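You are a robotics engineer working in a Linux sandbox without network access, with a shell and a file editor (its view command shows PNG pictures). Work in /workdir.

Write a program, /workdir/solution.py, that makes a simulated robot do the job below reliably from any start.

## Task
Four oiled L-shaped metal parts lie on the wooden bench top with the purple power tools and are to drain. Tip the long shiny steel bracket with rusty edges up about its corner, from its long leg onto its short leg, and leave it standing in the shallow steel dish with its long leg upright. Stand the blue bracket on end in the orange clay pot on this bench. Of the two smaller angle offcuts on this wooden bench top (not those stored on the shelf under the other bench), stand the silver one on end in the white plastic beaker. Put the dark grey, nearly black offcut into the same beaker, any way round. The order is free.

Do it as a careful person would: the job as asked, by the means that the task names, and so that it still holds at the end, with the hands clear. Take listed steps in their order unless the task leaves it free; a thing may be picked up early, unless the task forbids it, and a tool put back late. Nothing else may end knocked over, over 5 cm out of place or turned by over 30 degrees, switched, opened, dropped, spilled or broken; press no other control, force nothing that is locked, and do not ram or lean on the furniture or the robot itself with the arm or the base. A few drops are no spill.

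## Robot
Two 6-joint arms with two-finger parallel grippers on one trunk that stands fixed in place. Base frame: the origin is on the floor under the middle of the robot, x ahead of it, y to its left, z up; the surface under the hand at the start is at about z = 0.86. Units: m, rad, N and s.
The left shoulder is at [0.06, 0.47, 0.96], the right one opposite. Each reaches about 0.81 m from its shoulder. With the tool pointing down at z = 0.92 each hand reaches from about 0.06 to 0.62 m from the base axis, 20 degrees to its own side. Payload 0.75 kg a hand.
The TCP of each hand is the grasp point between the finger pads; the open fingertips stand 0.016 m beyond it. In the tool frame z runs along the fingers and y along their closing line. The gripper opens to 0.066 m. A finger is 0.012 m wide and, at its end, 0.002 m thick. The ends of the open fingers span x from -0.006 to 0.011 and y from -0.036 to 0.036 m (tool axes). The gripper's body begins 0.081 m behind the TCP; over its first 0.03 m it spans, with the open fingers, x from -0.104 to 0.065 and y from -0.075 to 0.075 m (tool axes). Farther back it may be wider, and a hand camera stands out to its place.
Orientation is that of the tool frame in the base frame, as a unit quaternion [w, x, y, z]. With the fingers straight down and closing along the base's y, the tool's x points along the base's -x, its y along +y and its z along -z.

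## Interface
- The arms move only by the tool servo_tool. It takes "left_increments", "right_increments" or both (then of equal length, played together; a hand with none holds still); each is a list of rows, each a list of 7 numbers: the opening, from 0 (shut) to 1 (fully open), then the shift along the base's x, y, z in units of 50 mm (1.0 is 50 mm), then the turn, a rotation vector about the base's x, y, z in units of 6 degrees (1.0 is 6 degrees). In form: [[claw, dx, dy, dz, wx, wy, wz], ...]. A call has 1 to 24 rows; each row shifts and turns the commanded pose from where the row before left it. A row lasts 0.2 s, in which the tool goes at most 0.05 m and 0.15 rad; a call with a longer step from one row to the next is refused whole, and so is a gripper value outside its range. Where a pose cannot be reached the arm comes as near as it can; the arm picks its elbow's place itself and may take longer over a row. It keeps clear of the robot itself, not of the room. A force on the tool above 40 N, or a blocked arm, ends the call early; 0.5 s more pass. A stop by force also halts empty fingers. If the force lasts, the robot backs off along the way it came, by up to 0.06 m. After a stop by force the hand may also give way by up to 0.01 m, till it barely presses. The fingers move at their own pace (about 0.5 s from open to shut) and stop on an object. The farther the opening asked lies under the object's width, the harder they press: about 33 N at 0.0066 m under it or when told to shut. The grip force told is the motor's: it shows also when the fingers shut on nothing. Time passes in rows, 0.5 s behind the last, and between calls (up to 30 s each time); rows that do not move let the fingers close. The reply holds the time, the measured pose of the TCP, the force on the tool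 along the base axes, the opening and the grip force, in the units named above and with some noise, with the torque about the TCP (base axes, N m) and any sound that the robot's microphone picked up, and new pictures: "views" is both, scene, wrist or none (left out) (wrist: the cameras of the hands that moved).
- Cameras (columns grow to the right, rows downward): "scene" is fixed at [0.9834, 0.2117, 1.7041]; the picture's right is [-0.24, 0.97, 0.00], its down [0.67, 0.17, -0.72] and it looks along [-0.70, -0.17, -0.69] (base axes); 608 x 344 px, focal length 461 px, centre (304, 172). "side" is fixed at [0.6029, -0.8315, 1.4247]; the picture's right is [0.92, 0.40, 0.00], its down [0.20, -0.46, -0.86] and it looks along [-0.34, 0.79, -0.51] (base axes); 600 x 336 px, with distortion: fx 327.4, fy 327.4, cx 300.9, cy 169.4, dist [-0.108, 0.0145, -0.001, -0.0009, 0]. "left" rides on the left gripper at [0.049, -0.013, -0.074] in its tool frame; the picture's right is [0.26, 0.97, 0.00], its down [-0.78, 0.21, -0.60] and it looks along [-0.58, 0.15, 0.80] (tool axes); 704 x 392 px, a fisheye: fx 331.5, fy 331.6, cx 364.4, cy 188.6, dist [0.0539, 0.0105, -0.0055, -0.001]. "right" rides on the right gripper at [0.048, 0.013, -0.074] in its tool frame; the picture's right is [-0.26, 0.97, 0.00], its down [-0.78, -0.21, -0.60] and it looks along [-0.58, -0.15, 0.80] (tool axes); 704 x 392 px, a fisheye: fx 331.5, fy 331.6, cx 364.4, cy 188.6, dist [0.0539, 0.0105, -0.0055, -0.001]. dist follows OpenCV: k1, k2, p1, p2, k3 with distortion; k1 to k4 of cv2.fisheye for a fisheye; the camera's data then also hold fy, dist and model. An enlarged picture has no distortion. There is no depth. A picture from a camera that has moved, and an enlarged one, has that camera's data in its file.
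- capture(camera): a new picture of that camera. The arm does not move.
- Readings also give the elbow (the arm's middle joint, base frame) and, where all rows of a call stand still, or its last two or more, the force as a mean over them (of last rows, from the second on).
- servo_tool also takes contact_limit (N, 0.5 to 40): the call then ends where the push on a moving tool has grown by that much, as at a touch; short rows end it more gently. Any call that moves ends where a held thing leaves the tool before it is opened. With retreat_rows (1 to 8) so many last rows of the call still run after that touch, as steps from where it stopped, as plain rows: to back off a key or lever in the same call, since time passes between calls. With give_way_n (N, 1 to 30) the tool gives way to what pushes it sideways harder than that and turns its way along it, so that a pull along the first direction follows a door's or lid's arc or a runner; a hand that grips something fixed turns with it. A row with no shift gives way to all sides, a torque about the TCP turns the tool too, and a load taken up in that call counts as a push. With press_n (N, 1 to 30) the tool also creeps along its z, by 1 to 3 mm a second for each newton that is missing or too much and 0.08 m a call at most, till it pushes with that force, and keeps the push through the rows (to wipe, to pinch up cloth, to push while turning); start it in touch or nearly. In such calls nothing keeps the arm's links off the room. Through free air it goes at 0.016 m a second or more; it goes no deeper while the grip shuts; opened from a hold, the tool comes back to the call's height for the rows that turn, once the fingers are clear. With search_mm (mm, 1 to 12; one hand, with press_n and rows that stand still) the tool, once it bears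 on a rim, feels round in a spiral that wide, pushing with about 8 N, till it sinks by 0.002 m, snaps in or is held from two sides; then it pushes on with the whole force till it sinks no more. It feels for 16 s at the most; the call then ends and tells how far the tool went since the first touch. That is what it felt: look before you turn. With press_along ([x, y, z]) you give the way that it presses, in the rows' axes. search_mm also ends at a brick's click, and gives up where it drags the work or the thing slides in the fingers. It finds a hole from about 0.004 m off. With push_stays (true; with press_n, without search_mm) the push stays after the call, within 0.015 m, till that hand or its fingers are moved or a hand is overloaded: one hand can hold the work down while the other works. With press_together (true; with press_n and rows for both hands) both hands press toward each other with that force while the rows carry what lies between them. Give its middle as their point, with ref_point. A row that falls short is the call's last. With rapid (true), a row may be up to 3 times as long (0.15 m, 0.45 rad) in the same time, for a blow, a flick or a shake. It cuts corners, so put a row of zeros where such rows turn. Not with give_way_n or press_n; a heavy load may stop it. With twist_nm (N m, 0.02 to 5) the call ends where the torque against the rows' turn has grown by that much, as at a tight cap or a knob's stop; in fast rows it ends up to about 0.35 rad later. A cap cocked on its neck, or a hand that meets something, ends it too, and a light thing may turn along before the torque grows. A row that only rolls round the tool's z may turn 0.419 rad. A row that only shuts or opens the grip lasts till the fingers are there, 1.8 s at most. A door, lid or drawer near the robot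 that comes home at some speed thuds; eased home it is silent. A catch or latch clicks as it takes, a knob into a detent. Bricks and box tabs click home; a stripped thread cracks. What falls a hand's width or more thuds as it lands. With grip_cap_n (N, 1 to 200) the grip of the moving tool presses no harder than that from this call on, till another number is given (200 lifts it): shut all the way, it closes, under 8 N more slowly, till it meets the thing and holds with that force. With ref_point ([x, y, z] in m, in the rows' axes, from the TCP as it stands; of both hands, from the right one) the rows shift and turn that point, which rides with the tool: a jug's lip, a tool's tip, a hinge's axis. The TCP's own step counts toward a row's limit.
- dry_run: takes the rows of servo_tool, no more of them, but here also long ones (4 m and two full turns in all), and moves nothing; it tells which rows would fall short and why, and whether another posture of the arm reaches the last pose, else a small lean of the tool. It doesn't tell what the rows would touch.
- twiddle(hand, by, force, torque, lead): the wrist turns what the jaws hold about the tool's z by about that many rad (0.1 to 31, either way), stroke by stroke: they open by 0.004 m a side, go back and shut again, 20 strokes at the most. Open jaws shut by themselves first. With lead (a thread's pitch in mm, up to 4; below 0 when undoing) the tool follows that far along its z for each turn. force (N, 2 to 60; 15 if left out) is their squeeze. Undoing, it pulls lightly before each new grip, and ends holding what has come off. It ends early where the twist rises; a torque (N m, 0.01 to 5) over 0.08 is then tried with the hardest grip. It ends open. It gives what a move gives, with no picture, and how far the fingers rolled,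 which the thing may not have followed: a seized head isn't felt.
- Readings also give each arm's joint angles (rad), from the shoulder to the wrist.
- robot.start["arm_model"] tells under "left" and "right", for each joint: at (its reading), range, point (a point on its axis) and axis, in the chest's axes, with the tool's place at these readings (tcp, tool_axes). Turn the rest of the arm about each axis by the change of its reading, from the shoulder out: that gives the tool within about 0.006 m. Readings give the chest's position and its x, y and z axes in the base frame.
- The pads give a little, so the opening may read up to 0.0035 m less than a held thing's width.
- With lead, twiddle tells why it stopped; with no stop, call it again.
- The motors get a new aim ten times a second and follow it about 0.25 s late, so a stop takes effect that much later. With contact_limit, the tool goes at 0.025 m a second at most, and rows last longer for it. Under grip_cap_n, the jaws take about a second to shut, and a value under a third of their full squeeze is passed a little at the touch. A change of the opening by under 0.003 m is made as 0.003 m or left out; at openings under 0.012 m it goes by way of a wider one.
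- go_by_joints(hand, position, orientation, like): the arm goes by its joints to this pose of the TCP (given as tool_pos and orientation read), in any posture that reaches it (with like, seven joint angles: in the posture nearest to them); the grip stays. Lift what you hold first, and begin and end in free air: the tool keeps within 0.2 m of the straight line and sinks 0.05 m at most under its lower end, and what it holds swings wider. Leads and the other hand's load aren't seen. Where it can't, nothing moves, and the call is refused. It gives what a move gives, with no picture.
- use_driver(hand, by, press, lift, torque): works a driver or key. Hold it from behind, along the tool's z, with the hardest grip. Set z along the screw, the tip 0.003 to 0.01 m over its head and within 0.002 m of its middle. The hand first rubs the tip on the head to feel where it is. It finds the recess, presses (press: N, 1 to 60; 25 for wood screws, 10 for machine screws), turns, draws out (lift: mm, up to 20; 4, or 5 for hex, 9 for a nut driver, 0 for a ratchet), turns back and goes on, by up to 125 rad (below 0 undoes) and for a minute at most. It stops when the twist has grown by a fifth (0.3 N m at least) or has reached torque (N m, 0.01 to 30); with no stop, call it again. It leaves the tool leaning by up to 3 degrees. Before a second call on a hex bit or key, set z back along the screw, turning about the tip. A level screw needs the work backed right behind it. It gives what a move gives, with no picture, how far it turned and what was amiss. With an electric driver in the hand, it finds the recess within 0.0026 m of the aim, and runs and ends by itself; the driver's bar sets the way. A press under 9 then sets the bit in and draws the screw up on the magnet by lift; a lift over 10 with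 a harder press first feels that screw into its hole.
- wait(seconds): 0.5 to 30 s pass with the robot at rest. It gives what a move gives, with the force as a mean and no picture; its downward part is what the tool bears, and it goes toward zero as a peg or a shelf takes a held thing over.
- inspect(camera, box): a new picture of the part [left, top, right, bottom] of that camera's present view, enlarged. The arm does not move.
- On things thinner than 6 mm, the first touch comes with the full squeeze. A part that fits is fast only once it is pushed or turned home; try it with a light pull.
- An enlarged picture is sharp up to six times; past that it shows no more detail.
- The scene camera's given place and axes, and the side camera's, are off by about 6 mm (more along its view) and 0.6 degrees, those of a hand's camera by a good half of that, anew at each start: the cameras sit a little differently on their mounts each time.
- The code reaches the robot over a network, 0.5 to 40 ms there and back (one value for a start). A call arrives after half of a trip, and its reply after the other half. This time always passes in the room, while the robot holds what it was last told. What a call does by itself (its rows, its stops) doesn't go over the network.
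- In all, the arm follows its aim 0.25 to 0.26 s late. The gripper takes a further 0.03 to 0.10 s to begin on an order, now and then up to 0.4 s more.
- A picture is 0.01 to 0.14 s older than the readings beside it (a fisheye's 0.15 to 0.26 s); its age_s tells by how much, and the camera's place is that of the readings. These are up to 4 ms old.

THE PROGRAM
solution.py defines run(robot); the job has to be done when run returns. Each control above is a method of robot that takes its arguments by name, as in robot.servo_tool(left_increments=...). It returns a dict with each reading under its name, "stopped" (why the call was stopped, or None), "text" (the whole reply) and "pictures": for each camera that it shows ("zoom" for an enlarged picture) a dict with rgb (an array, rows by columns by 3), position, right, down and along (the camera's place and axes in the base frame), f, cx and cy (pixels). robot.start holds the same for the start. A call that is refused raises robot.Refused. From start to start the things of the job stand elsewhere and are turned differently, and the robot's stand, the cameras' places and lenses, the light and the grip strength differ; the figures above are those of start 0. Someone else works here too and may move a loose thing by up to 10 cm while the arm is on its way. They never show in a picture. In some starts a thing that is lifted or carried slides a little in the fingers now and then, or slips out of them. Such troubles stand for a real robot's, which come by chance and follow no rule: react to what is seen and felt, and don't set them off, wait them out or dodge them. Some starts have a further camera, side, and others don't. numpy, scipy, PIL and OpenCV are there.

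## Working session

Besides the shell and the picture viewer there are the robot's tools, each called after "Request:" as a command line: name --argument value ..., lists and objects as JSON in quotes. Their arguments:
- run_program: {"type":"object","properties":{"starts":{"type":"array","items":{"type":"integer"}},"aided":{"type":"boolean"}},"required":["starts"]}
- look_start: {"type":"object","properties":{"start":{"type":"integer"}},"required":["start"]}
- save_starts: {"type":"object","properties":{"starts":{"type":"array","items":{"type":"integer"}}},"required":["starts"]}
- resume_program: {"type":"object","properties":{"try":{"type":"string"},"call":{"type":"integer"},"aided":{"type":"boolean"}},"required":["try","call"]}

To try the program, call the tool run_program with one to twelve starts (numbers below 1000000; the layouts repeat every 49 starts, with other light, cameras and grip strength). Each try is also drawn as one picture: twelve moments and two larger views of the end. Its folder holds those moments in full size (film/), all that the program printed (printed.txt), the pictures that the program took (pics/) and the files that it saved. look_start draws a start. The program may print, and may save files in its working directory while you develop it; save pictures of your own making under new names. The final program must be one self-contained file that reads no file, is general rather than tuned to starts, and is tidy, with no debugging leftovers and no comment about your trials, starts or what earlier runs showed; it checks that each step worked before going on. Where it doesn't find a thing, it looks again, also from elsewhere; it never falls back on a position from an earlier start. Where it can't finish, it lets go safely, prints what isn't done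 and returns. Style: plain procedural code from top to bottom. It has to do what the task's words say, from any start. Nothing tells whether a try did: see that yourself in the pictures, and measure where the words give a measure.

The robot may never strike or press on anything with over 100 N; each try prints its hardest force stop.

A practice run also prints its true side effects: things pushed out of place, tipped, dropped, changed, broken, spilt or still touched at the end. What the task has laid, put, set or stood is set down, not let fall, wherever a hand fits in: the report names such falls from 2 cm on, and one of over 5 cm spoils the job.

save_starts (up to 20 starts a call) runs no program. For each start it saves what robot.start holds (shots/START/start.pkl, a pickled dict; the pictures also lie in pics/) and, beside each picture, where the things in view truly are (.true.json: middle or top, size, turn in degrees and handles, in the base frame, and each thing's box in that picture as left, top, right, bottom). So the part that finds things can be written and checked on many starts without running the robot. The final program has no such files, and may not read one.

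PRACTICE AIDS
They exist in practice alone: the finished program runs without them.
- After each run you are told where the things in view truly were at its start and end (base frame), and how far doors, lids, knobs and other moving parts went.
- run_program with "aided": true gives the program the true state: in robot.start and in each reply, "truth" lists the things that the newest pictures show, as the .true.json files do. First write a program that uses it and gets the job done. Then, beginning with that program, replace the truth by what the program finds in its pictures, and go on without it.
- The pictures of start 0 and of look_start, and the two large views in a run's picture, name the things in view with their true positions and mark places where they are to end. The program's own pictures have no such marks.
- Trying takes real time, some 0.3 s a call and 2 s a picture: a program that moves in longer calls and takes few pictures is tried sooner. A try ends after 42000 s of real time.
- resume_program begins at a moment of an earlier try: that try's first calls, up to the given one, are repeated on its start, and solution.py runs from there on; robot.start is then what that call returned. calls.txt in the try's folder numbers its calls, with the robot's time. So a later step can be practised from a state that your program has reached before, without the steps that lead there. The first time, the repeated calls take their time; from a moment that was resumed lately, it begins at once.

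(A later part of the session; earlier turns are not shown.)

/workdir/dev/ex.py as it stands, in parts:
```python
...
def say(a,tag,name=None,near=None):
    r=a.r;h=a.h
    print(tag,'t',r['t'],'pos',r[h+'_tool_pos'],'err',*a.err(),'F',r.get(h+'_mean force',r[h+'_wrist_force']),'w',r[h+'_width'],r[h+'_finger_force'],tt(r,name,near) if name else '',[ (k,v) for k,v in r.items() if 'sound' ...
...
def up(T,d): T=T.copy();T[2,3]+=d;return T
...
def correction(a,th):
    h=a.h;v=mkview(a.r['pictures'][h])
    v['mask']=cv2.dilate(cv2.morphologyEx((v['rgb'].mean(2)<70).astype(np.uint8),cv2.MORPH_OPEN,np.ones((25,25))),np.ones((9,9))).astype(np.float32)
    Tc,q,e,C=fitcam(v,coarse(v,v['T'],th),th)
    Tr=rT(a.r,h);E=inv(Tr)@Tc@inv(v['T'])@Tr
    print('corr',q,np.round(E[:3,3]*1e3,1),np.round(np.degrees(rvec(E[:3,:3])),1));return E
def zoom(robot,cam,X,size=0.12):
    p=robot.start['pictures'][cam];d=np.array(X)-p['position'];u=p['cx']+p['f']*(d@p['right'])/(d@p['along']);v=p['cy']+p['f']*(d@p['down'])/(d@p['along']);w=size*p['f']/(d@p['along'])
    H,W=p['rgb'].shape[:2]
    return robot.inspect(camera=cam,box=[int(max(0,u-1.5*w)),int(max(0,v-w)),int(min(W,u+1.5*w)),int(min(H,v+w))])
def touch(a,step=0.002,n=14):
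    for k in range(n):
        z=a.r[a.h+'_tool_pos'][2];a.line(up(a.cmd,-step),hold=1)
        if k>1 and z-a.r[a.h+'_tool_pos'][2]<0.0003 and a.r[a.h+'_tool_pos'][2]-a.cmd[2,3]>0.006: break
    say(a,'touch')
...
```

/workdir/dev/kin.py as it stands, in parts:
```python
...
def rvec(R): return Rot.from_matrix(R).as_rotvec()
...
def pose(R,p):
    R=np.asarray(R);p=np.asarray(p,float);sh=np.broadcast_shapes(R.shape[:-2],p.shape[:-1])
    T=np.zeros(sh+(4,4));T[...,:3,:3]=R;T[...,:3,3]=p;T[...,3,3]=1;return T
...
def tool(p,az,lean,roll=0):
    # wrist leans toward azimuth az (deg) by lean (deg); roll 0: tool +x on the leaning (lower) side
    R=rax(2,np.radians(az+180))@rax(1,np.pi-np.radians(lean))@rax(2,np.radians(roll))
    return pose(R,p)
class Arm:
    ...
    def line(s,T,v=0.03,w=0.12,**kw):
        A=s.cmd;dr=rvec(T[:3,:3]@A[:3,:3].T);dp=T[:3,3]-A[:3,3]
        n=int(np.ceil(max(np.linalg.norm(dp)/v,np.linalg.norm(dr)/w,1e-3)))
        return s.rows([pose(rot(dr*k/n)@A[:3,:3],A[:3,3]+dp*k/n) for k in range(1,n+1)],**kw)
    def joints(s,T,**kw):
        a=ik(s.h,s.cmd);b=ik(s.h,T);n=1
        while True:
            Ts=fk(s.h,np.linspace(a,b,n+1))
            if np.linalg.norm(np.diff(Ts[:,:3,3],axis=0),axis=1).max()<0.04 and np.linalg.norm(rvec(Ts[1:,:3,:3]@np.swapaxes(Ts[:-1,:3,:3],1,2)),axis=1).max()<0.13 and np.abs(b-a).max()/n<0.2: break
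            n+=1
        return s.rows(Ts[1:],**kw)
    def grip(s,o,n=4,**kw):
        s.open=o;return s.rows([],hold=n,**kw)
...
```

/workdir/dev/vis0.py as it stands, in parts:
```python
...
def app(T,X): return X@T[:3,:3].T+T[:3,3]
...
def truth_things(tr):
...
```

View /workdir/start0/pics/000_scene.png

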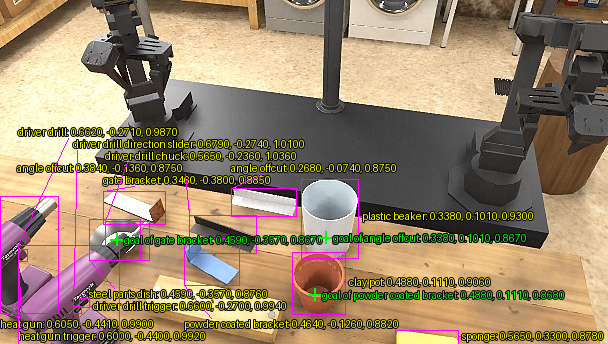

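```bash
cd /workdir; cat dev/tile.py dev/show.py dev/tab.py; python3 dev/tab.py | head -70; cat shots/0/pics/000_scene.true.json | head -c 3500; ls shots/0/pics; ls runs
```

```text
import cv2,numpy as np
def tile(ims,path,cols=3,scale=1.0,rgb=True):
    ims=[np.ascontiguousarray(i[:,:,::-1] if rgb else i) if i.ndim==3 else np.dstack([i]*3) for i in ims]
    if scale!=1: ims=[cv2.resize(i,None,fx=scale,fy=scale,interpolation=cv2.INTER_AREA if scale<1 else cv2.INTER_CUBIC) for i in ims]
    h=max(i.shape[0] for i in ims);w=max(i.shape[1] for i in ims)
    ims=[cv2.copyMakeBorder(i,0,h-i.shape[0],0,w-i.shape[1],0) for i in ims]
    while len(ims)%cols: ims.append(ims[0]*0)
    cv2.imwrite(path,np.vstack([np.hstack(ims[i:i+cols]) for i in range(0,len(ims),cols)]))
import sys,glob,cv2;sys.path.insert(0,'/workdir/dev')
from tile import *
d=sorted(glob.glob('/workdir/runs/*'))[-1] if sys.argv[1]=='last' else glob.glob('/workdir/runs/'+sys.argv[1])[-1]
fs=sorted(glob.glob(d+'/pics/*'+sys.argv[2]+'.png'));fs=eval('fs['+sys.argv[3]+']');print([f.split('/')[-1][:-4] for f in fs])
tile([cv2.imread(f) for f in fs],'/workdir/dev/'+(sys.argv[6] if len(sys.argv)>6 else 'm1')+'.png',int(sys.argv[4]),float(sys.argv[5]),False)
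import json,pickle,glob,numpy as np
names=['gate bracket','steel parts dish','powder coated bracket','clay pot','angle offcut','plastic beaker']
for s in range(49):
    d=pickle.load(open(f'shots/{s}/start.pkl','rb'))
    T={}
    for f in glob.glob(f'shots/{s}/pics/*.true.json'):
        for t in json.load(open(f))['things']:
            T[(t['name'],tuple(t['centre']))]=t
    out=[]
    for n in names:
        for k,t in T.items():
            if k[0]==n: out.append('%s(%.2f,%.2f,%4d)'%(n[:4],t['centre'][0],t['centre'][1],t['yaw']))
    print(s,' '.join(out), list(d['pictures'])[-1])
    if s<12: print('     ',[ (t['name'][:5],t['size'],t['foot_top_z'],t['tilt']) for k,t in T.items() if k[0] in names])
0 gate(0.35,-0.38,  78) stee(0.46,-0.36, -86) powd(0.46,-0.13,-109) clay(0.49,0.11, 108) angl(0.27,-0.07, -91) angl(0.38,-0.14, -99) plas(0.34,0.10, 102) side
      [('gate ', [0.16, 0.04, 0.05], [0.86, 0.91], 0), ('steel', [0.11, 0.107, 0.031], [0.86, 0.891], 0), ('powde', [0.11, 0.04, 0.045], [0.86, 0.905], 0), ('clay ', [0.102, 0.102, 0.093], [0.86, 0.953], 0), ('angle', [0.16, 0.03, 0.03], [0.86, 0.89], 0), ('plast', [0.116, 0.113, 0.14], [0.86, 1.0], 0), ('angle', [0.16, 0.03, 0.03], [0.86, 0.89], 0)]
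1 gate(0.41,-0.17,-166) stee(0.51,-0.42, -67) powd(0.56,-0.05,  75) clay(0.58,0.10,  20) angl(0.40,-0.02,  91) angl(0.48,0.00, -90) plas(0.42,0.29, 125) side
      [('gate ', [0.16, 0.04, 0.05], [0.86, 0.91], 0), ('steel', [0.11, 0.107, 0.031], [0.86, 0.891], 0), ('powde', [0.11, 0.04, 0.045], [0.86, 0.905], 0), ('clay ', [0.102, 0.102, 0.093], [0.86, 0.953], 0), ('angle', [0.16, 0.03, 0.03], [0.86, 0.89], 0), ('plast', [0.116, 0.113, 0.14], [0.86, 1.0], 0), ('angle', [0.16, 0.03, 0.03], [0.86, 0.89], 0)]
2 gate(0.40,-0.18,-140) stee(0.38,-0.43,-157) powd(0.47,0.04, -79) clay(0.49,0.20, 153) angl(0.32,0.00, -90) angl(0.39,-0.00,  93) plas(0.33,0.22, -52) side
      [('gate ', [0.16, 0.04, 0.05], [0.86, 0.91], 0), ('steel', [0.11, 0.107, 0.031], [0.86, 0.891], 0), ('powde', [0.11, 0.04, 0.045], [0.86, 0.905], 0), ('clay ', [0.102, 0.102, 0.093], [0.86, 0.953], 0), ('angle', [0.16, 0.03, 0.03], [0.86, 0.89], 0), ('plast', [0.116, 0.113, 0.14], [0.86, 1.0], 0), ('angle', [0.16, 0.03, 0.03], [0.86, 0.89], 0)]
3 gate(0.51,-0.24,-170) stee(0.50,-0.35,  97) powd(0.56,0.05, -90) clay(0.59,0.21, -90) angl(0.40,-0.07,-111) angl(0.50,0.00, -92) plas(0.41,0.32,-166) side
      [('gate ', [0.16, 0.04, 0.05], [0.86, 0.91], 0), ('steel', [0.11, 0.107, 0.031], [0.86, 0.891], 0), ('powde', [0.11, 0.04, 0.045], [0.86, 0.905], 0), ('clay ', [0.102, 0.102, 0.093], [0.86, 0.953], 0), ('angle', [0.16, 0.03, 0.03], [0.86, 0.89], 0), ('plast', [0.116, 0.113, 0.14], [0.86, 1.0], 0), ('angle', [0.16, 0.03, 0.03], [0.86, 0.89], 0)]
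4 gate(0.45,-0.08, -35) stee(0.53,-0.34,-137) powd(0.56,0.14, -99) clay(0.58,0.37,-138) angl(0.42,0.10, -90) angl(0.48,0.12,  75) plas(0.42,0.33,  74) side
      [('gate ', [0.16, 0.04, 0.05], [0.86, 0.91], 0), ('steel', [0.11, 0.107, 0.031], [0.86, 0.891], 0), ('powde', [0.11, 0.04, 0.045], [0.86, 0.905], 0), ('clay ', [0.102, 0.102, 0.093], [0.86, 0.953], 0), ('angle', [0.16, 0.03, 0.03], [0.86, 0.89], 0), ('plast', [0.116, 0.113, 0.14], [0.86, 1.0], 0), ('angle', [0.16, 0.03, 0.03], [0.86, 0.89], 0)]
5 gate(0.42,-0.14,-167) stee(0.57,-0.37,-105) powd(0.57,0.06, 102) clay(0.58,0.28,  -1) angl(0.41,0.03, 104) angl(0.50,0.04, -96) plas(0.43,0.27, -26) side
      [('gate ', [0.16, 0.04, 0.05], [0.86, 0.91], 0), ('steel', [0.11, 0.107, 0.031], [0.86, 0.891], 0), ('powde', [0.11, 0.04, 0.045], [0.86, 0.905], 0), ('clay ', [0.102, 0.102, 0.093], [0.86, 0.953], 0), ('angle', [0.16, 0.03, 0.03], [0.86, 0.89], 0), ('plast', [0.116, 0.113, 0.14], [0.86, 1.0], 0), ('angle', [0.16, 0.03, 0.03], [0.86, 0.89], 0)]
6 gate(0.25,-0.14,-131) stee(0.34,-0.36,  66) powd(0.40,0.09,  68) clay(0.43,0.28,  96) angl(0.28,0.07, -98) angl(0.34,0.05, -90) plas(0.26,0.25, 157) side
      [('gate ', [0.16, 0.04, 0.05], [0.86, 0.91], 0), ('steel', [0.11, 0.107, 0.031], [0.86, 0.891], 0), ('powde', [0.11, 0.04, 0.045], [0.86, 0.905], 0), ('clay ', [0.102, 0.102, 0.093], [0.86, 0.953], 0), ('angle', [0.16, 0.03, 0.03], [0.86, 0.89], 0), ('plast', [0.116, 0.113, 0.14], [0.86, 1.0], 0), ('angle', [0.16, 0.03, 0.03], [0.86, 0.89], 0)]
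7 gate(0.47,-0.13,  31) stee(0.51,-0.31,  91) powd(0.58,0.12, -64) clay(0.59,0.29, 164) angl(0.40,0.10, -88) angl(0.50,0.08, -84) plas(0.41,0.35,-161) side
      [('gate ', [0.16, 0.04, 0.05], [0.86, 0.91], 0), ('steel', [0.11, 0.107, 0.031], [0.86, 0.891], 0), ('powde', [0.11, 0.04, 0.045], [0.86, 0.905], 0), ('clay ', [0.102, 0.102, 0.093], [0.86, 0.953], 0), ('angle', [0.16, 0.03, 0.03], [0.86, 0.89], 0), ('plast', [0.116, 0.113, 0.14], [0.86, 1.0], 0), ('angle', [0.16, 0.03, 0.03], [0.86, 0.89], 0)]
8 gate(0.58,-0.05,-107) stee(0.57,-0.39, -98) powd(0.57,0.16,  52) clay(0.58,0.32, -83) angl(0.40,0.06,  74) angl(0.48,0.10, -90) plas(0.43,0.40,-137) side
      [('gate ', [0.16, 0.04, 0.05], [0.86, 0.91], 0), ('steel', [0.11, 0.107, 0.031], [0.86, 0.891], 0), ('powde', [0.11, 0.04, 0.045], [0.86, 0.905], 0), ('clay ', [0.102, 0.102, 0.093], [0.86, 0.953], 0), ('angle', [0.16, 0.03, 0.03], [0.86, 0.89], 0), ('plast', [0.116, 0.113, 0.14], [0.86, 1.0], 0), ('angle', [0.16, 0.03, 0.03], [0.86, 0.89], 0)]
9 gate(0.54,-0.04, 166) stee(0.55,-0.29, 119) powd(0.46,0.27,-178) clay(0.59,0.41,  99) angl(0.42,0.13,  92) angl(0.53,0.10,  84) plas(0.41,0.40, 101) side
      [('gate ', [0.16, 0.04, 0.05], [0.86, 0.91], 0), ('steel', [0.11, 0.107, 0.031], [0.86, 0.891], 0), ('powde', [0.11, 0.04, 0.045], [0.86, 0.905], 0), ('clay ', [0.102, 0.102, 0.093], [0.86, 0.953], 0), ('angle', [0.16, 0.03, 0.03], [0.86, 0.89], 0), ('plast', [0.116, 0.113, 0.14], [0.86, 1.0], 0), ('angle', [0.16, 0.03, 0.03], [0.86, 0.89], 0)]
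10 gate(0.42,-0.17, 173) stee(0.56,-0.34,   5) powd(0.58,0.00,-132) clay(0.59,0.24, -12) angl(0.38,0.03, 110) angl(0.48,-0.02,  81) plas(0.43,0.31,-155) side
      [('gate ', [0.16, 0.04, 0.05], [0.86, 0.91], 0), ('steel', [0.11, 0.107, 0.031], [0.86, 0.891], 0), ('powde', [0.11, 0.04, 0.045], [0.86, 0.905], 0), ('clay ', [0.102, 0.102, 0.093], [0.86, 0.953], 0), ('angle', [0.16, 0.03, 0.03], [0.86, 0.89], 0), ('plast', [0.116, 0.113, 0.14], [0.86, 1.0], 0), ('angle', [0.16, 0.03, 0.03], [0.86, 0.89], 0)]
11 gate(0.46,-0.14,  -1) stee(0.49,-0.49, 118) powd(0.56,-0.01,  92) clay(0.57,0.14,  10) angl(0.40,0.03, 109) angl(0.48,0.04,  88) plas(0.43,0.23,  93) side
      [('gate ', [0.16, 0.04, 0.05], [0.86, 0.91], 0), ('steel', [0.11, 0.107, 0.031], [0.86, 0.891], 0), ('powde', [0.11, 0.04, 0.045], [0.86, 0.905], 0), ('clay ', [0.102, 0.102, 0.093], [0.86, 0.953], 0), ('angle', [0.16, 0.03, 0.03], [0.86, 0.89], 0), ('plast', [0.116, 0.113, 0.14], [0.86, 1.0], 0), ('angle', [0.16, 0.03, 0.03], [0.86, 0.89], 0)]
12 gate(0.40,-0.14, -89) stee(0.28,-0.30, 166) powd(0.41,0.03,-126) clay(0.43,0.23,   4) angl(0.23,-0.01,-102) angl(0.31,0.03, -90) plas(0.27,0.21,  79) side
13 gate(0.26,-0.23,-121) stee(0.36,-0.51, -56) powd(0.42,0.01, -92) clay(0.43,0.13, -90) angl(0.27,-0.00,  85) angl(0.34,-0.05, -90) plas(0.25,0.21, -16) side
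14 gate(0.44,-0.19,-165) stee(0.53,-0.36, 162) powd(0.51,0.04, 109) clay(0.54,0.18, -90) angl(0.35,-0.01,-121) angl(0.43,0.00, -90) plas(0.41,0.29,-180) side
15 gate(0.44,-0.13, -59) stee(0.50,-0.33, 136) powd(0.55,0.10,-106) clay(0.59,0.40, 174) angl(0.42,0.11, -74) angl(0.48,0.10, -90) plas(0.44,0.42, -74) side
16 gate(0.45,-0.08,-155) stee(0.52,-0.40,  85) powd(0.55,0.13, -85) clay(0.59,0.35, -57) angl(0.41,0.07, -86) angl(0.48,0.10, -90) plas(0.42,0.29,  35) side
17 gate(0.38,-0.22, 137) stee(0.39,-0.43, -50) powd(0.49,0.03, -73) clay(0.49,0.22,   1) angl(0.28,-0.04,  91) angl(0.40,0.03, 102) plas(0.29,0.23,  -2) side
18 gate(0.41,-0.16, 165) stee(0.52,-0.33,  51) powd(0.56,0.09,-129) clay(0.59,0.35, 164) angl(0.41,0.05,-102) angl(0.48,0.02,  92) plas(0.43,0.30,-123) side
19 gate(0.64,-0.14,-100) stee(0.48,-0.32, 174) powd(0.63,0.08,-110) clay(0.64,0.23, -90) angl(0.46,0.01, 106) angl(0.54,0.05, -90) plas(0.45,0.27,  -2) side
20 gate(0.26,-0.17,  33) stee(0.34,-0.36, 100) powd(0.42,0.03,  63) clay(0.43,0.29, -44) angl(0.26,0.02,  85) angl(0.35,0.04, -94) plas(0.27,0.23, -36) side
21 gate(0.42,-0.14, -99) stee(0.57,-0.34,-172) powd(0.56,0.14,-110) clay(0.59,0.38,  92) angl(0.40,0.10, -87) angl(0.48,0.10, -90) plas(0.44,0.36,  85) side
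22 gate(0.40,-0.12,-115) stee(0.47,-0.36,  56) powd(0.57,0.10,  85) clay(0.58,0.28, -90) angl(0.42,0.10, -90) angl(0.48,0.14, -82) plas(0.42,0.39, -87) side
23 gate(0.47,-0.19, -73) stee(0.47,-0.36,-103) powd(0.58,0.14, 107) clay(0.59,0.33,-180) angl(0.39,0.05, -69) angl(0.47,-0.01, -87) plas(0.43,0.32,  80) side
24 gate(0.47,-0.24,  70) stee(0.46,-0.43,  31) powd(0.49,0.00,  98) clay(0.54,0.25,  76) angl(0.34,-0.02,-105) angl(0.43,0.12,-175) plas(0.38,0.23,  77) side
25 gate(0.44,-0.11, 172) stee(0.46,-0.33,-174) powd(0.58,0.06,-103) clay(0.59,0.28, 177) angl(0.40,0.10, -99) angl(0.49,0.11,  88) plas(0.43,0.33,  56) side
26 gate(0.57,-0.12, 167) stee(0.54,-0.33,  66) powd(0.56,0.11, -82) clay(0.59,0.33,  30) angl(0.39,0.09,  90) angl(0.46,0.11, -88) plas(0.42,0.32,  16) side
27 gate(0.39,-0.14, -10) stee(0.37,-0.33,  61) powd(0.41,0.09, 121) clay(0.42,0.27, 169) angl(0.25,0.01, -62) angl(0.34,0.05, -90) plas(0.26,0.23,  61) side
28 gate(0.56,-0.02, -28) stee(0.56,-0.35,-177) powd(0.59,0.13, 110) clay(0.58,0.35,-116) angl(0.40,0.01,-120) angl(0.41,0.16, 179) plas(0.42,0.36,  83) side
29 gate(0.29,-0.25,  89) stee(0.43,-0.26, -68) powd(0.43,0.09, 114) clay(0.42,0.28, 178) angl(0.26,0.03, -88) angl(0.34,0.05, -90) plas(0.28,0.22, 179) side
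30 gate(0.56,-0.20,-161) stee(0.46,-0.35,-152) powd(0.57,0.04,  -5) clay(0.58,0.26,  90) angl(0.39,-0.09, -63) angl(0.54,-0.06, -10) plas(0.42,0.28,  73) side
31 gate(0.47,-0.15,-166) stee(0.52,-0.40, -32) powd(0.53,0.03,  45) clay(0.54,0.23, -90) angl(0.32,0.07,  93) angl(0.38,0.03, -89) plas(0.39,0.24,  65) side
32 gate(0.53,-0.11,-178) stee(0.51,-0.38,-132) powd(0.56,0.22,  79) clay(0.57,0.39,  90) angl(0.40,0.11,-110) angl(0.48,0.10, -90) plas(0.41,0.35,   3) side
33 gate(0.53,-0.15, 134) stee(0.61,-0.34, -91) powd(0.64,0.22,  63) clay(0.64,0.40, 119) angl(0.47,0.09, -96) angl(0.52,0.19,  89) plas(0.46,0.37,  42) side
34 gate(0.27,-0.16, 170) stee(0.38,-0.33,  37) powd(0.42,0.09, -86) clay(0.43,0.22, 177) angl(0.23,0.05, -80) angl(0.33,0.07, -96) plas(0.26,0.23, -92) side
35 gate(0.41,-0.20,  94) stee(0.36,-0.45,  83) powd(0.48,0.07,  73) clay(0.49,0.24, -13) angl(0.29,-0.12,-111) angl(0.45,-0.04, -11) plas(0.32,0.22,  37) side
36 gate(0.37,-0.24, -96) stee(0.49,-0.36,   4) powd(0.54,0.06,  83) clay(0.54,0.27,  77) angl(0.37,0.00, -75) angl(0.46,0.04, -92) plas(0.36,0.18, -93) side
37 gate(0.51,-0.33,  19) stee(0.40,-0.53,  33) powd(0.53,-0.14, 104) clay(0.53,-0.00,   7) angl(0.34,-0.04, 118) angl(0.37,-0.20,  10) plas(0.36,0.16, 158) side
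38 gate(0.44,-0.16, 155) stee(0.37,-0.37,  60) powd(0.47,-0.04, 140) clay(0.49,0.20, -98) angl(0.28,-0.02,-106) angl(0.41,0.08,   4) plas(0.33,0.20, -28) side
39 gate(0.53,-0.15, -68) stee(0.51,-0.38, 125) powd(0.57,0.13, -46) clay(0.59,0.34,-118) angl(0.37,0.12,  76) angl(0.48,0.06,  87) plas(0.43,0.34, 155) side
40 gate(0.37,-0.20, 164) stee(0.51,-0.38, 175) powd(0.52,0.03, 130) clay(0.54,0.28, -56) angl(0.34,-0.06,-112) angl(0.43,0.03, -87) plas(0.38,0.26, -91) side
41 gate(0.55,-0.09,-162) stee(0.64,-0.37, -29) powd(0.62,0.05,  99) clay(0.64,0.20,-140) angl(0.45,0.15,  99) angl(0.54,0.05, -90) plas(0.49,0.35, -89) side
42 gate(0.46,-0.21,  56) stee(0.51,-0.39, -84) powd(0.58,0.06,  59) clay(0.56,0.33,-171) angl(0.38,0.09,-110) angl(0.54,0.19,  10) plas(0.41,0.31, 100) side
43 gate(0.41,-0.12, -33) stee(0.47,-0.33, 164) powd(0.57,0.13,  87) clay(0.59,0.34,  13) angl(0.37,0.12, -99) angl(0.45,0.07,  72) plas(0.40,0.38, 102) side
44 gate(0.42,-0.23, 145) stee(0.54,-0.38, -10) powd(0.53,0.04,-103) clay(0.54,0.24,  83) angl(0.38,0.02, -98) angl(0.43,0.05, -90) plas(0.40,0.21, 172) side
45 gate(0.49,-0.13,  35) stee(0.50,-0.35, -31) powd(0.56,0.17, -68) clay(0.59,0.31, 102) angl(0.40,0.13, -89) angl(0.48,0.10, -90) plas(0.43,0.28, -90) side
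46 gate(0.49,-0.19,-172) stee(0.45,-0.32, 132) powd(0.51,0.08,-126) clay(0.54,0.25,  87) angl(0.35,0.06, -89) angl(0.43,-0.04, -87) plas(0.40,0.32,  15) side
47 gate(0.50,-0.13,   1) stee(0.56,-0.33,-107) powd(0.56,0.13,-110) clay(0.59,0.37, -95) angl(0.40,-0.00, -86) angl(0.47,0.16, 102) plas(0.41,0.33, -52) side
48 gate(0.31,-0.18, 168) stee(0.33,-0.36,  73) powd(0.47,0.03,-153) clay(0.49,0.27,  43) angl(0.32,-0.02,-105) angl(0.39,0.00, -90) plas(0.33,0.21, 169) side
{"time_s": 0.0, "things": [{"name": "gate bracket", "centre": [0.346, -0.38, 0.885], "size": [0.16, 0.04, 0.05], "yaw": 78.0, "tilt": 0, "foot_top_z": [0.86, 0.91], "box": [103, 191, 165, 224]}, {"name": "steel parts dish", "centre": [0.459, -0.357, 0.876], "size": [0.11, 0.107, 0.031], "yaw": -86.0, "tilt": 0, "foot_top_z": [0.86, 0.891], "box": [89, 219, 140, 260]}, {"name": "powder coated bracket", "centre": [0.464, -0.126, 0.882], "size": [0.11, 0.04, 0.045], "yaw": -109.0, "tilt": 0, "foot_top_z": [0.86, 0.905], "box": [184, 238, 239, 285]}, {"name": "clay pot", "centre": [0.488, 0.111, 0.906], "size": [0.102, 0.102, 0.093], "yaw": 108.0, "tilt": 0, "foot_top_z": [0.86, 0.953], "box": [292, 252, 345, 314]}, {"name": "angle offcut", "centre": [0.268, -0.074, 0.875], "size": [0.16, 0.03, 0.03], "yaw": -91.0, "tilt": 0, "foot_top_z": [0.86, 0.89], "box": [231, 188, 296, 216]}, {"name": "plastic beaker", "centre": [0.338, 0.101, 0.93], "size": [0.116, 0.113, 0.14], "yaw": 102.0, "tilt": 0, "foot_top_z": [0.86, 1.0], "box": [301, 179, 358, 258]}, {"name": "angle offcut", "centre": [0.384, -0.136, 0.875], "size": [0.16, 0.03, 0.03], "yaw": -99.0, "tilt": 0, "foot_top_z": [0.86, 0.89], "box": [189, 215, 256, 253]}, {"name": "driver drill chuck", "centre": [0.565, -0.236, 1.036], "moves": "turns", "axis": [0.94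, -0.34, 0.0], "pivot": [0.566, -0.236, 1.036], "now": 0.0, "shut_open": [0.0, 360.0], "box": [105, 221, 149, 260]}, {"name": "heat gun trigger", "centre": [0.6, -0.44, 0.992], "handles": [[0.592, -0.439, 0.992]], "moves": "slides", "axis": [0.98, -0.17, 0.0], "now": -0.0, "shut_open": [0.0, 0.007], "box": [18, 249, 27, 261]}, {"name": "heat gun", "centre": [0.605, -0.441, 0.99], "size": [0.21, 0.066, 0.159], "yaw": -10.0, "tilt": 180, "foot_top_z": [0.91, 1.069], "box": [0, 196, 58, 313]}, {"name": "spare trimmer guard", "centre": [0.558, 0.52, 0.873], "size": [0.17, 0.085, 0.026], "yaw": -90.0, "tilt": 0, "foot_top_z": [0.86, 0.886]}, {"name": "driver drill trigger", "centre": [0.66, -0.27, 0.994], "handles": [[0.652, -0.267, 0.994]], "moves": "slides", "axis": [0.94, -0.34, 0.0], "now": -0.0, "shut_open": [0.0, 0.007], "box": [79, 298, 89, 307]}, {"name": "driver drill direction slider", "centre": [0.679, -0.274, 1.01], "handles": [[0.687, -0.251, 1.01]], "moves": "slides", "axis": [-0.34, -0.94, 0.0], "now": 0.0, "shut_open": [0.0, 0.006], "box": [73, 306, 81, 313]}, {"name": "driver drill", "centre": [0.662, -0.271, 0.987], "size": [0.16, 0.06, 0.153], "yaw": -20.0, "tilt": 180, "foot_top_z": [0.91, 1.064], "box": [18, 245, 119, 344]}, {"name": "right batten screw", "centre": [0.565, -0.15, 0.884], "moves": "slides", "axis": [0.0, 0.0, -1.0], "now": 0.02, "shut_open": [0.0, 0.02]}, {"name": "sponge", "centre": [0.565, 0.33, 0.878], "corners": [[0.603, 0.28, 0.88], [0.593, 0.385, 0.88], [0.528, 0.38, 0.88], [0.537, 0.274, 0.88]], "top_z": 0.896, "box": [395, 330, 458, 344]}]}000_left.json
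000_left.png
000_left.true.json
000_right.json
000_right.png
000_right.true.json
000_scene.json
000_scene.png
000_scene.true.json
000_side.json
000_side.png
000_side.true.json
005_start0
006_start0
006_start3
006_start6
006_start7
007_start0
008_start6
008_start7
```

View /workdir/start0/pics/000_side.png

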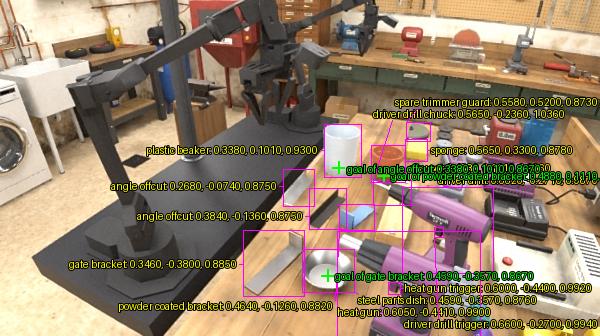

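```bash
cd /workdir; python3 dev/show.py 006_start3 right 0:14:2 3 0.7; python3 dev/show.py 006_start3 zoom 0:12 3 0.7 m2; ls runs/006_start3/pics | head -80 | tr '\n' ' '
```

```text
['000_right', '039_right', '043_right', '046_right', '048_right', '054_right', '056_right']
['004_zoom', '005_zoom', '006_zoom', '007_zoom', '008_zoom', '009_zoom', '010_zoom', '011_zoom']
000_left.json 000_left.png 000_right.json 000_right.png 000_scene.json 000_scene.png 000_side.json 000_side.png 004_zoom.json 004_zoom.png 005_zoom.json 005_zoom.png 006_zoom.json 006_zoom.png 007_zoom.json 007_zoom.png 008_zoom.json 008_zoom.png 009_zoom.json 009_zoom.png 010_zoom.json 010_zoom.png 011_zoom.json 011_zoom.png 012_left.json 012_left.png 013_left.json 013_left.png 015_left.json 015_left.png 016_left.json 016_left.png 020_left.json 020_left.png 021_left.json 021_left.png 022_left.json 022_left.png 024_left.json 024_left.png 025_left.json 025_left.png 026_left.json 026_left.png 030_left.json 030_left.png 031_left.json 031_left.png 033_left.json 033_left.png 034_left.json 034_left.png 037_right.json 037_right.png 039_right.json 039_right.png 042_right.json 042_right.png 043_right.json 043_right.png 044_right.json 044_right.png 046_right.json 046_right.png 047_right.json 047_right.png 048_right.json 048_right.png 050_right.json 050_right.png 054_right.json 054_right.png 055_right.json 055_right.png 056_right.json 056_right.png 059_right.json 059_right.png 061_right.json 061_right.png 
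```

View /workdir/dev/m1.png

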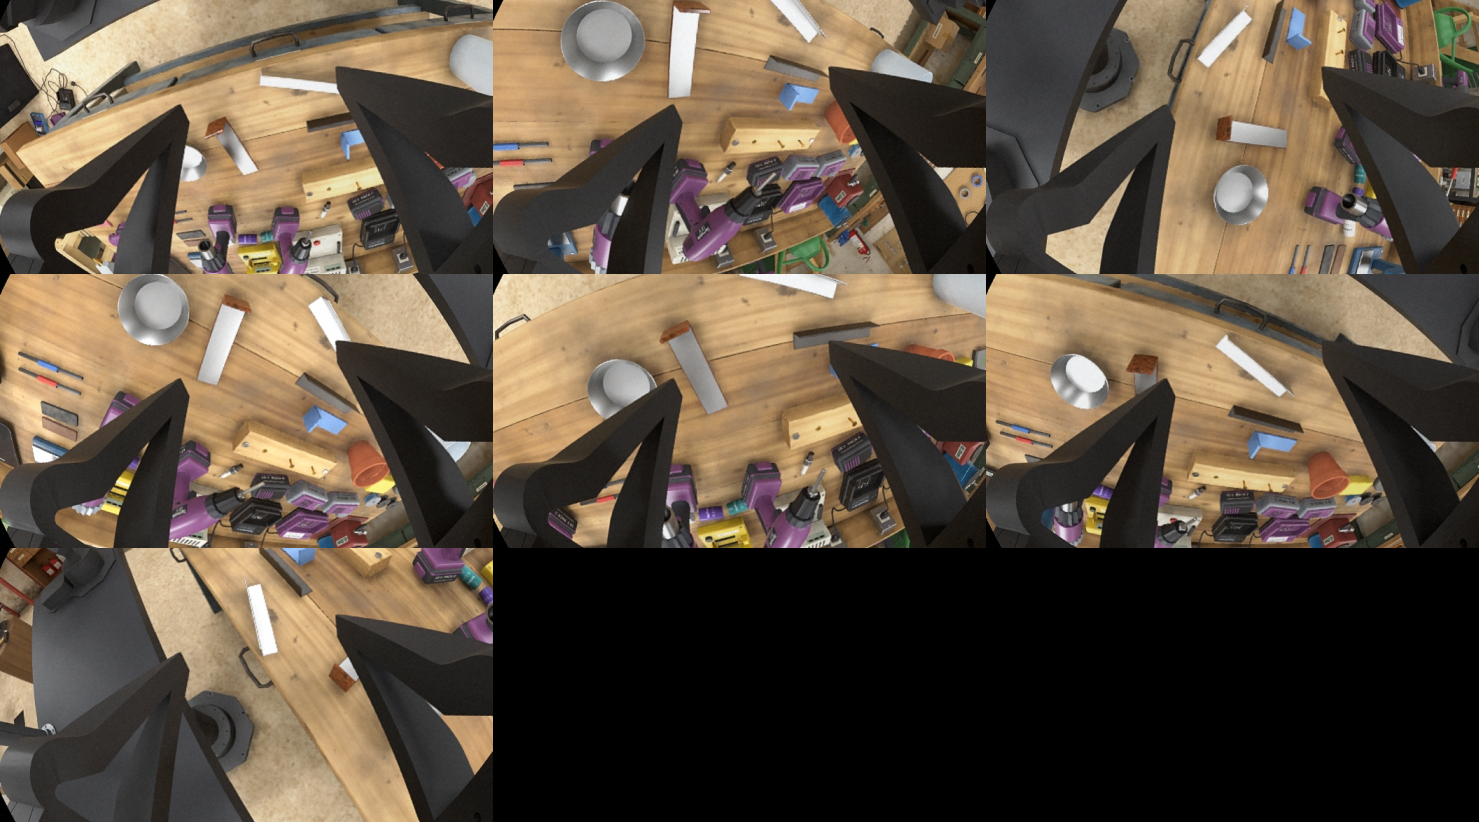

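View /workdir/dev/m2.png

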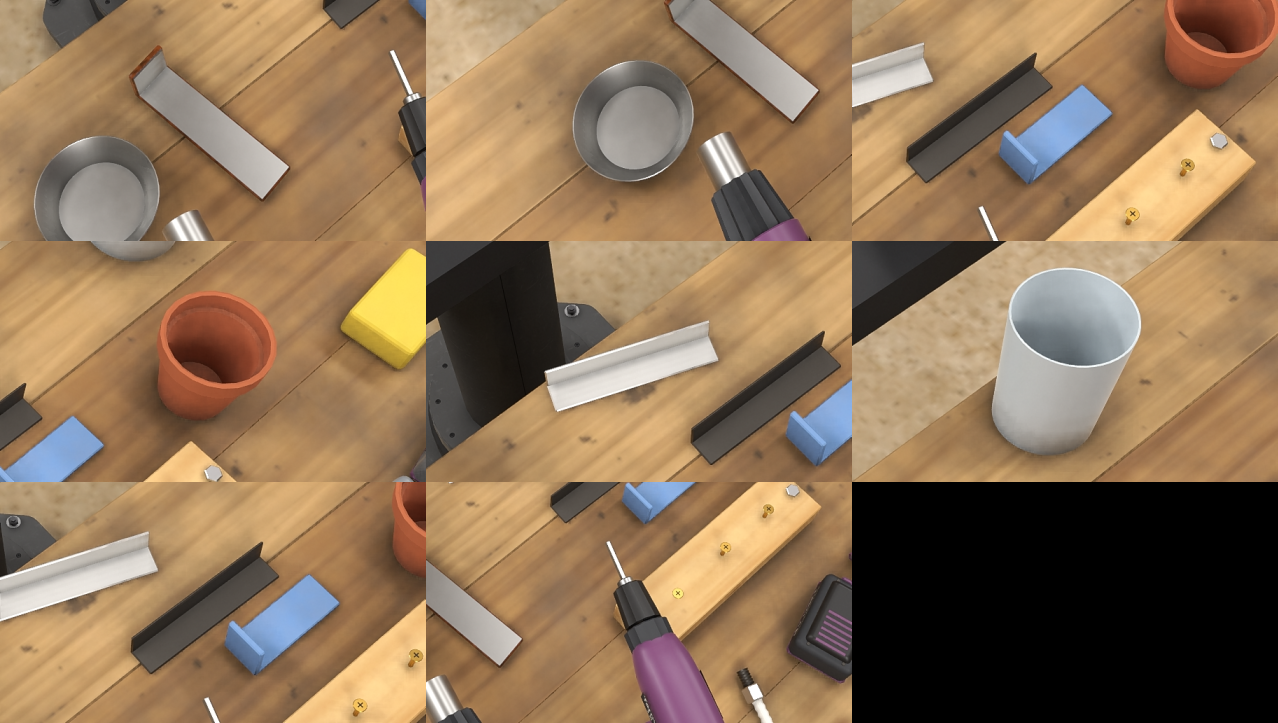

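```bash
cd /workdir; cat > dev/q1.py <<'E'
import sys;sys.path.insert(0,'/workdir/dev')
from ex import *
for s in [0,1,2,3,4,5,1000,31337]:
    d=pickle.load(open(f'/workdir/shots/{s}/start.pkl','rb'))
    for h in ['left','right']:
        p=d['pictures'][h];M=inv(rT(d,h))@pose(np.array([p['right'],p['down'],p['along']]).T,p['position'])
        print(s,h,np.round(M[:3,3]*1e3,1),np.round(np.degrees(rvec(M[:3,:3])),1),p['f'],p['cx'],p['cy'],p['rgb'].shape,p.get('dist'))
    p=d['pictures']['side'];print('   side',np.round(p['position'],2),p['f'],p['rgb'].shape,p.get('dist'),p.get('model'))
    p=d['pictures']['scene'];print('   scene',np.round(p['position'],2),p['f'],p['rgb'].shape,p.get('dist'),p.get('model'))
print(d.keys());print(d['pictures']['left'].keys())
E
python3 dev/q1.py; cat solution.py | head -60
```

```text
0 left [ 49.1 -13.7 -74.1] [-31.1 -24.   72.4] 331.5 364.4 188.6 (392, 704, 3) [ 0.0539  0.0105 -0.0055 -0.001 ]
0 right [ 48.7  13.2 -73.7] [-25.7 -33.4 100.8] 331.5 364.4 188.6 (392, 704, 3) [ 0.0539  0.0105 -0.0055 -0.001 ]
   side [ 0.6  -0.83  1.42] 327.4 (336, 600, 3) [-0.108   0.0145 -0.001  -0.0009  0.    ] radial
   scene [0.98 0.21 1.7 ] 461.0 (344, 608, 3) None None
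1 left [ 49.  -12.2 -74.2] [-31.2 -23.9  72.4] 331.5 364.4 188.6 (392, 704, 3) [ 0.0539  0.0105 -0.0055 -0.001 ]
1 right [ 48.   13.  -73.6] [-25.7 -33.4 100.8] 331.5 364.4 188.6 (392, 704, 3) [ 0.0539  0.0105 -0.0055 -0.001 ]
   side [0.64 0.89 1.43] 416.9 (336, 600, 3) [-0.108   0.0145 -0.001  -0.0009  0.    ] radial
   scene [ 1.16 -0.16  1.69] 472.6 (344, 608, 3) None None
2 left [ 47.6 -12.8 -74.5] [-31.1 -24.   72.4] 331.5 364.4 188.6 (392, 704, 3) [ 0.0539  0.0105 -0.0055 -0.001 ]
2 right [ 48.9  12.4 -73.8] [-25.8 -33.4 100.8] 331.5 364.4 188.6 (392, 704, 3) [ 0.0539  0.0105 -0.0055 -0.001 ]
   side [ 0.26 -0.97  1.33] 346.7 (336, 600, 3) [-0.108   0.0145 -0.001  -0.0009  0.    ] radial
   scene [1.29 0.05 1.86] 472.6 (344, 608, 3) None None
3 left [ 49.5 -12.2 -74.2] [-31.1 -24.   72.5] 331.5 364.4 188.6 (392, 704, 3) [ 0.0539  0.0105 -0.0055 -0.001 ]
3 right [ 48.4  13.2 -74. ] [-25.6 -33.5 100.8] 331.5 364.4 188.6 (392, 704, 3) [ 0.0539  0.0105 -0.0055 -0.001 ]
   side [ 0.49 -0.86  1.43] 323.9 (336, 600, 3) [-0.108   0.0145 -0.001  -0.0009  0.    ] radial
   scene [ 0.8  -0.38  1.82] 359.3 (344, 608, 3) None None
4 left [ 48.1 -13.7 -74. ] [-31.1 -23.9  72.5] 331.5 364.4 188.6 (392, 704, 3) [ 0.0539  0.0105 -0.0055 -0.001 ]
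4 right [ 48.8  12.6 -73.8] [-25.7 -33.3 100.7] 331.5 364.4 188.6 (392, 704, 3) [ 0.0539  0.0105 -0.0055 -0.001 ]
   side [0.87 0.76 1.32] 404.8 (336, 600, 3) [-0.108   0.0145 -0.001  -0.0009  0.    ] radial
   scene [ 0.98 -0.55  1.56] 351.2 (344, 608, 3) None None
5 left [ 49.6 -12.1 -74.1] [-31.1 -23.9  72.5] 331.5 364.4 188.6 (392, 704, 3) [ 0.0539  0.0105 -0.0055 -0.001 ]
5 right [ 48.2  13.2 -73.7] [-25.7 -33.4 100.8] 331.5 364.4 188.6 (392, 704, 3) [ 0.0539  0.0105 -0.0055 -0.001 ]
   side [0.81 0.68 1.45] 378.9 (336, 600, 3) [-0.108   0.0145 -0.001  -0.0009  0.    ] radial
   scene [ 0.66 -0.71  1.69] 304.1 (344, 608, 3) None None
1000 left [ 48.4 -11.9 -74. ] [-31.2 -23.9  72.3] 331.5 364.4 188.6 (392, 704, 3) [ 0.0539  0.0105 -0.0055 -0.001 ]
1000 right [ 48.5  12.9 -74. ] [-25.6 -33.2 100.8] 331.5 364.4 188.6 (392, 704, 3) [ 0.0539  0.0105 -0.0055 -0.001 ]
   side [0.67 0.81 1.24] 413.4 (336, 600, 3) [-0.108   0.0145 -0.001  -0.0009  0.    ] radial
   scene [0.7  0.33 1.83] 384.2 (344, 608, 3) None None
31337 left [ 49.6 -12.4 -74.1] [-31.2 -23.9  72.4] 331.5 364.4 188.6 (392, 704, 3) [ 0.0539  0.0105 -0.0055 -0.001 ]
31337 right [ 48.3  13.3 -73.5] [-25.6 -33.2 100.8] 331.5 364.4 188.6 (392, 704, 3) [ 0.0539  0.0105 -0.0055 -0.001 ]
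   side [ 1.24 -0.12  1.43] 416.9 (336, 600, 3) [-0.108   0.0145 -0.001  -0.0009  0.    ] radial
   scene [ 0.7  -0.76  1.55] 319.7 (344, 608, 3) None None
dict_keys(['stopped', 'text', 't', 'left_tool_pos', 'left_orientation', 'left_wrist_force', 'left_torque', 'left_width', 'left_finger_force', 'left_joint angles', 'left_elbow', 'right_tool_pos', 'right_orientation', 'right_wrist_force', 'right_torque', 'right_width', 'right_finger_force', 'right_joint angles', 'right_elbow', 'chest position', 'chest axes', 'pictures', 'arm_model'])
dict_keys(['position', 'right', 'down', 'along', 'f', 'cx', 'cy', 'fy', 'dist', 'model', 'age_s', 'rgb'])
import sys; sys.path.insert(0,'/workdir/dev')
from ex import *
def run(robot):
    th=truth_things(robot.start['truth']);a=Arm(robot,'left');b=Arm(robot,'right')
    b.joints(tool([0.25,-0.5,1.2],180,0))
    for name,side in (('dark',1),('silver',-1),('blue',0)):
        P=th[name];N='angle offcut' if side else 'powder coated bracket'
        if side:
            s=np.sign(P[1,1]);ax=s*P[:3,1];G=tool(app(P,np.array([0.0015,s*0.062,0.025])),np.degrees(np.arctan2(ax[1],ax[0])),15);foot=app(P,np.array([0.011,-s*0.08,0.011]));goal=th['beaker'][:3,3]+[0,side*0.018,0.007]
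        elif P[1,0]<0:
            ax=-P[:3,0];G=tool(app(P,np.array([0.003,0,0.028])),np.degrees(np.arctan2(ax[1],ax[0])),15);foot=app(P,np.array([0.11,0,0.003]));goal=th['pot'][:3,3]+[0,0,0.008]
        else:
            ax=P[:3,0];G=tool(app(P,np.array([0.097,0,0.019])),np.degrees(np.arctan2(ax[1],ax[0])),25);foot=app(P,np.array([0,0,0.0225]));goal=th['pot'][:3,3]+[0,0,0.022]
        a.open=1;a.joints(up(G,0.16));a.line(up(G,0.05),hold=2,views='wrist');say(a,name)
        E=inv(correction(a,th));a.open=0.4 if side else 0.9
        a.line(up(G,-0.004 if side or P[1,0]<0 else 0.003)@E,v=0.01,hold=2)
        if not side and P[1,0]>0: touch(a);a.line(up(a.cmd,0.005))
        a.grip(0,views='both');say(a,'shut',N,G[:3,3])
        g=inv(P)@rT(a.r,'left')@inv(E);C=a.cmd.copy()
        F=pose(np.array([np.cross([0,0,1],ax),[0,0,1],ax]).T,foot);gf=inv(F)@P@g
        if not side and P[1,0]>0:
            tip=app(C,np.array([0,0,0.013]))
            for k in range(3):
                a.rows([pose(rot(-P[:3,1]*np.radians(0.3*(30*k+d)))@C[:3,:3],app(about(P[:3,3],-P[:3,1],np.radians(30*k+d)),tip))@pose(np.eye(3),[0,0,-0.013]) for d in np.arange(3,31,3)],hold=2,views='both');say(a,'tip',N,G[:3,3])
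            gf=inv(about(P[:3,3],-P[:3,1],np.pi/2)@F)@a.cmd@inv(E)
        else:
            a.line(up(C,0.05),v=0.01,hold=2,views='both');say(a,'lift',N,G[:3,3]);zoom(robot,'scene',G[:3,3])
        a.line(up(C,0.2),v=0.02,hold=2,views='both');say(a,'lift',N,G[:3,3])
        T=choose('left',[pose(rax(2,y),goal)@gf for y in np.arange(0,6.28,0.2)],ik('left',a.cmd))
        a.joints(up(T,0.16)@E,hold=2,views='both');say(a,'above',N,goal);zoom(robot,'scene',goal+[0,0,0.2],0.15)
        r=a.r;c=np.array(tt(r,N,goal)[0])-app(up(T,0.16)@inv(gf)@inv(F)@P,np.array([0.015,0,0.015] if side else [0.055,0,0.0225]));print('off',c.round(3));T[:2,3]-=c[:2]
        a.line(up(T,0.012)@E,v=0.015,hold=2,views='both');say(a,'in',N,goal)
        touch(a,0.003);a.grip(0,views='both');say(a,'down',N,goal);zoom(robot,'scene',goal+[0,0,0.1])
        a.grip(0,grip_cap_n=3,views='both');say(a,'cap',N,goal)
        a.grip(a.r['left_width']/0.066+0.1,grip_cap_n=200,views='both');say(a,'open',N,goal)
        a.grip(a.open+0.2,views='both');say(a,'open',N,goal)
        a.line(up(a.cmd@pose(np.eye(3),[0,0,-0.03]),0.05),v=0.01);a.line(up(a.cmd,0.08),hold=2,views='both');say(a,'away',N,goal);zoom(robot,'scene',goal+[0,0,0.1])
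        del th[name]
    print('\n'*3000)
```

```bash
cd /workdir; cat > solution.py <<'E'
import sys; sys.path.insert(0,'/workdir/dev')
from ex import *
def run(robot):
    th=truth_things(robot.start['truth']);a=Arm(robot,'left');b=Arm(robot,'right');log=[]
    p=robot.start['pictures']['scene'];eye=np.array(p['position'])
    b.joints(tool([0.25,-0.55,1.2],180,0))
    X=np.array([0.42,0.40,1.17])
    if eye[0]>0.97 and eye[0]<0.99:
        d=(X-eye)/np.linalg.norm(X-eye);z=np.cross(d,np.cross([0,0,-1.],d));z/=-np.linalg.norm(z)
        if z[2]>0: z=-z
        s=np.cross(d,z)
        for k,R in enumerate([np.array([np.cross(d,z),d,z]).T,np.array([d,np.cross(z,d),z]).T,np.array([-d,np.cross(z,-d),z]).T]):
            T=pose(R,X+0.08*z);print(ik('left',T))
            try:
                a.r=robot.go_by_joints(hand='left',position=list(T[:3,3]),orientation=list(np.roll(Rot.from_matrix(R).as_quat(),1)));a.cmd=T
            except robot.Refused as e: print(e);continue
            for o in (1,0.5,0):
                a.grip(o,views='wrist');log.append(('shape',a.r,zoom(robot,'scene',X,0.14),zoom(robot,'scene',X+0.05*z,0.06)))
        a.open=1
        T=tool([0.35,0.40,1.16],180,10);a.r=robot.go_by_joints(hand='left',position=list(T[:3,3]),orientation=list(np.roll(Rot.from_matrix(T[:3,:3]).as_quat(),1)));a.cmd=T
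    for T in (tool([0.35,0.40,1.13],180,20),tool([0.66,0.35,1.13],180,45)):
        a.joints(T,hold=2);q0=ik('left',T)
        for dq in list(np.arange(0.5,4.1,0.5))+list(np.arange(3.5,-4.1,-0.5))+[-3,-2,-1,0,4,-4,0]:
            q=q0+np.radians(dq);a.line(fk('left',q),hold=1);log.append(('fr',q,rq(a.r,'left'),a.r['t'],a.r['stopped']))
    pickle.dump(log,open('log.pkl','wb'))
    for name,side in (('silver',-1),('dark',1)):
        P=th[name];N='angle offcut'
        s=np.sign(P[1,1]);ax=s*P[:3,1];G=tool(app(P,np.array([0.0015,s*0.060,0.022])),np.degrees(np.arctan2(ax[1],ax[0])),5)
        a.open=1;a.joints(up(G,0.16));a.line(up(G,0.05),hold=2,views='wrist');say(a,name)
        E=inv(correction(a,th));a.open=0.4
        a.line(up(G,-0.004)@E,v=0.01,hold=2)
        a.grip(0,grip_cap_n=200,views='wrist');say(a,'shut',N,G[:3,3]);C=a.cmd.copy()
        a.line(up(C,0.05),v=0.01,hold=2,views='scene');say(a,'lift',N,G[:3,3])
        for cap in (14,10,7,5,3,2):
            a.grip(0,n=6,grip_cap_n=cap,views='scene');say(a,'cap%d'%cap,N,G[:3,3])
        a.grip(0,n=6,grip_cap_n=3)
        for k in range(3):
            a.line(up(C,0.08+0.04*k),v=0.01,hold=2,views='both');say(a,'lift',N,G[:3,3])
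        zoom(robot,'scene',G[:3,3]+[0,0,0.1])
        a.line(up(C,0.19),v=0.01,hold=2,views='both');say(a,'lift',N,G[:3,3]);zoom(robot,'scene',G[:3,3]+[0,0,0.1])
        a.grip(0,n=6,grip_cap_n=200,views='both');say(a,'tight',N,G[:3,3])
        a.line(up(C,0.26),v=0.02,hold=2,views='both');say(a,'lift',N,G[:3,3])
        C=a.cmd.copy();C[:2,3]=th['beaker'][:2,3]+[0.0,side*0.02];C[2,3]=1.19;a.line(C,v=0.02,hold=2,views='both');a.line(up(C,-0.15),v=0.015,hold=2,views='both');touch(a,0.003);a.grip(0.3,views='both');say(a,'open',N,G[:3,3]);a.line(C,hold=2,views='both')
        del th[name]
    print('\n'*3000)
E
```

```text
(no output)
```

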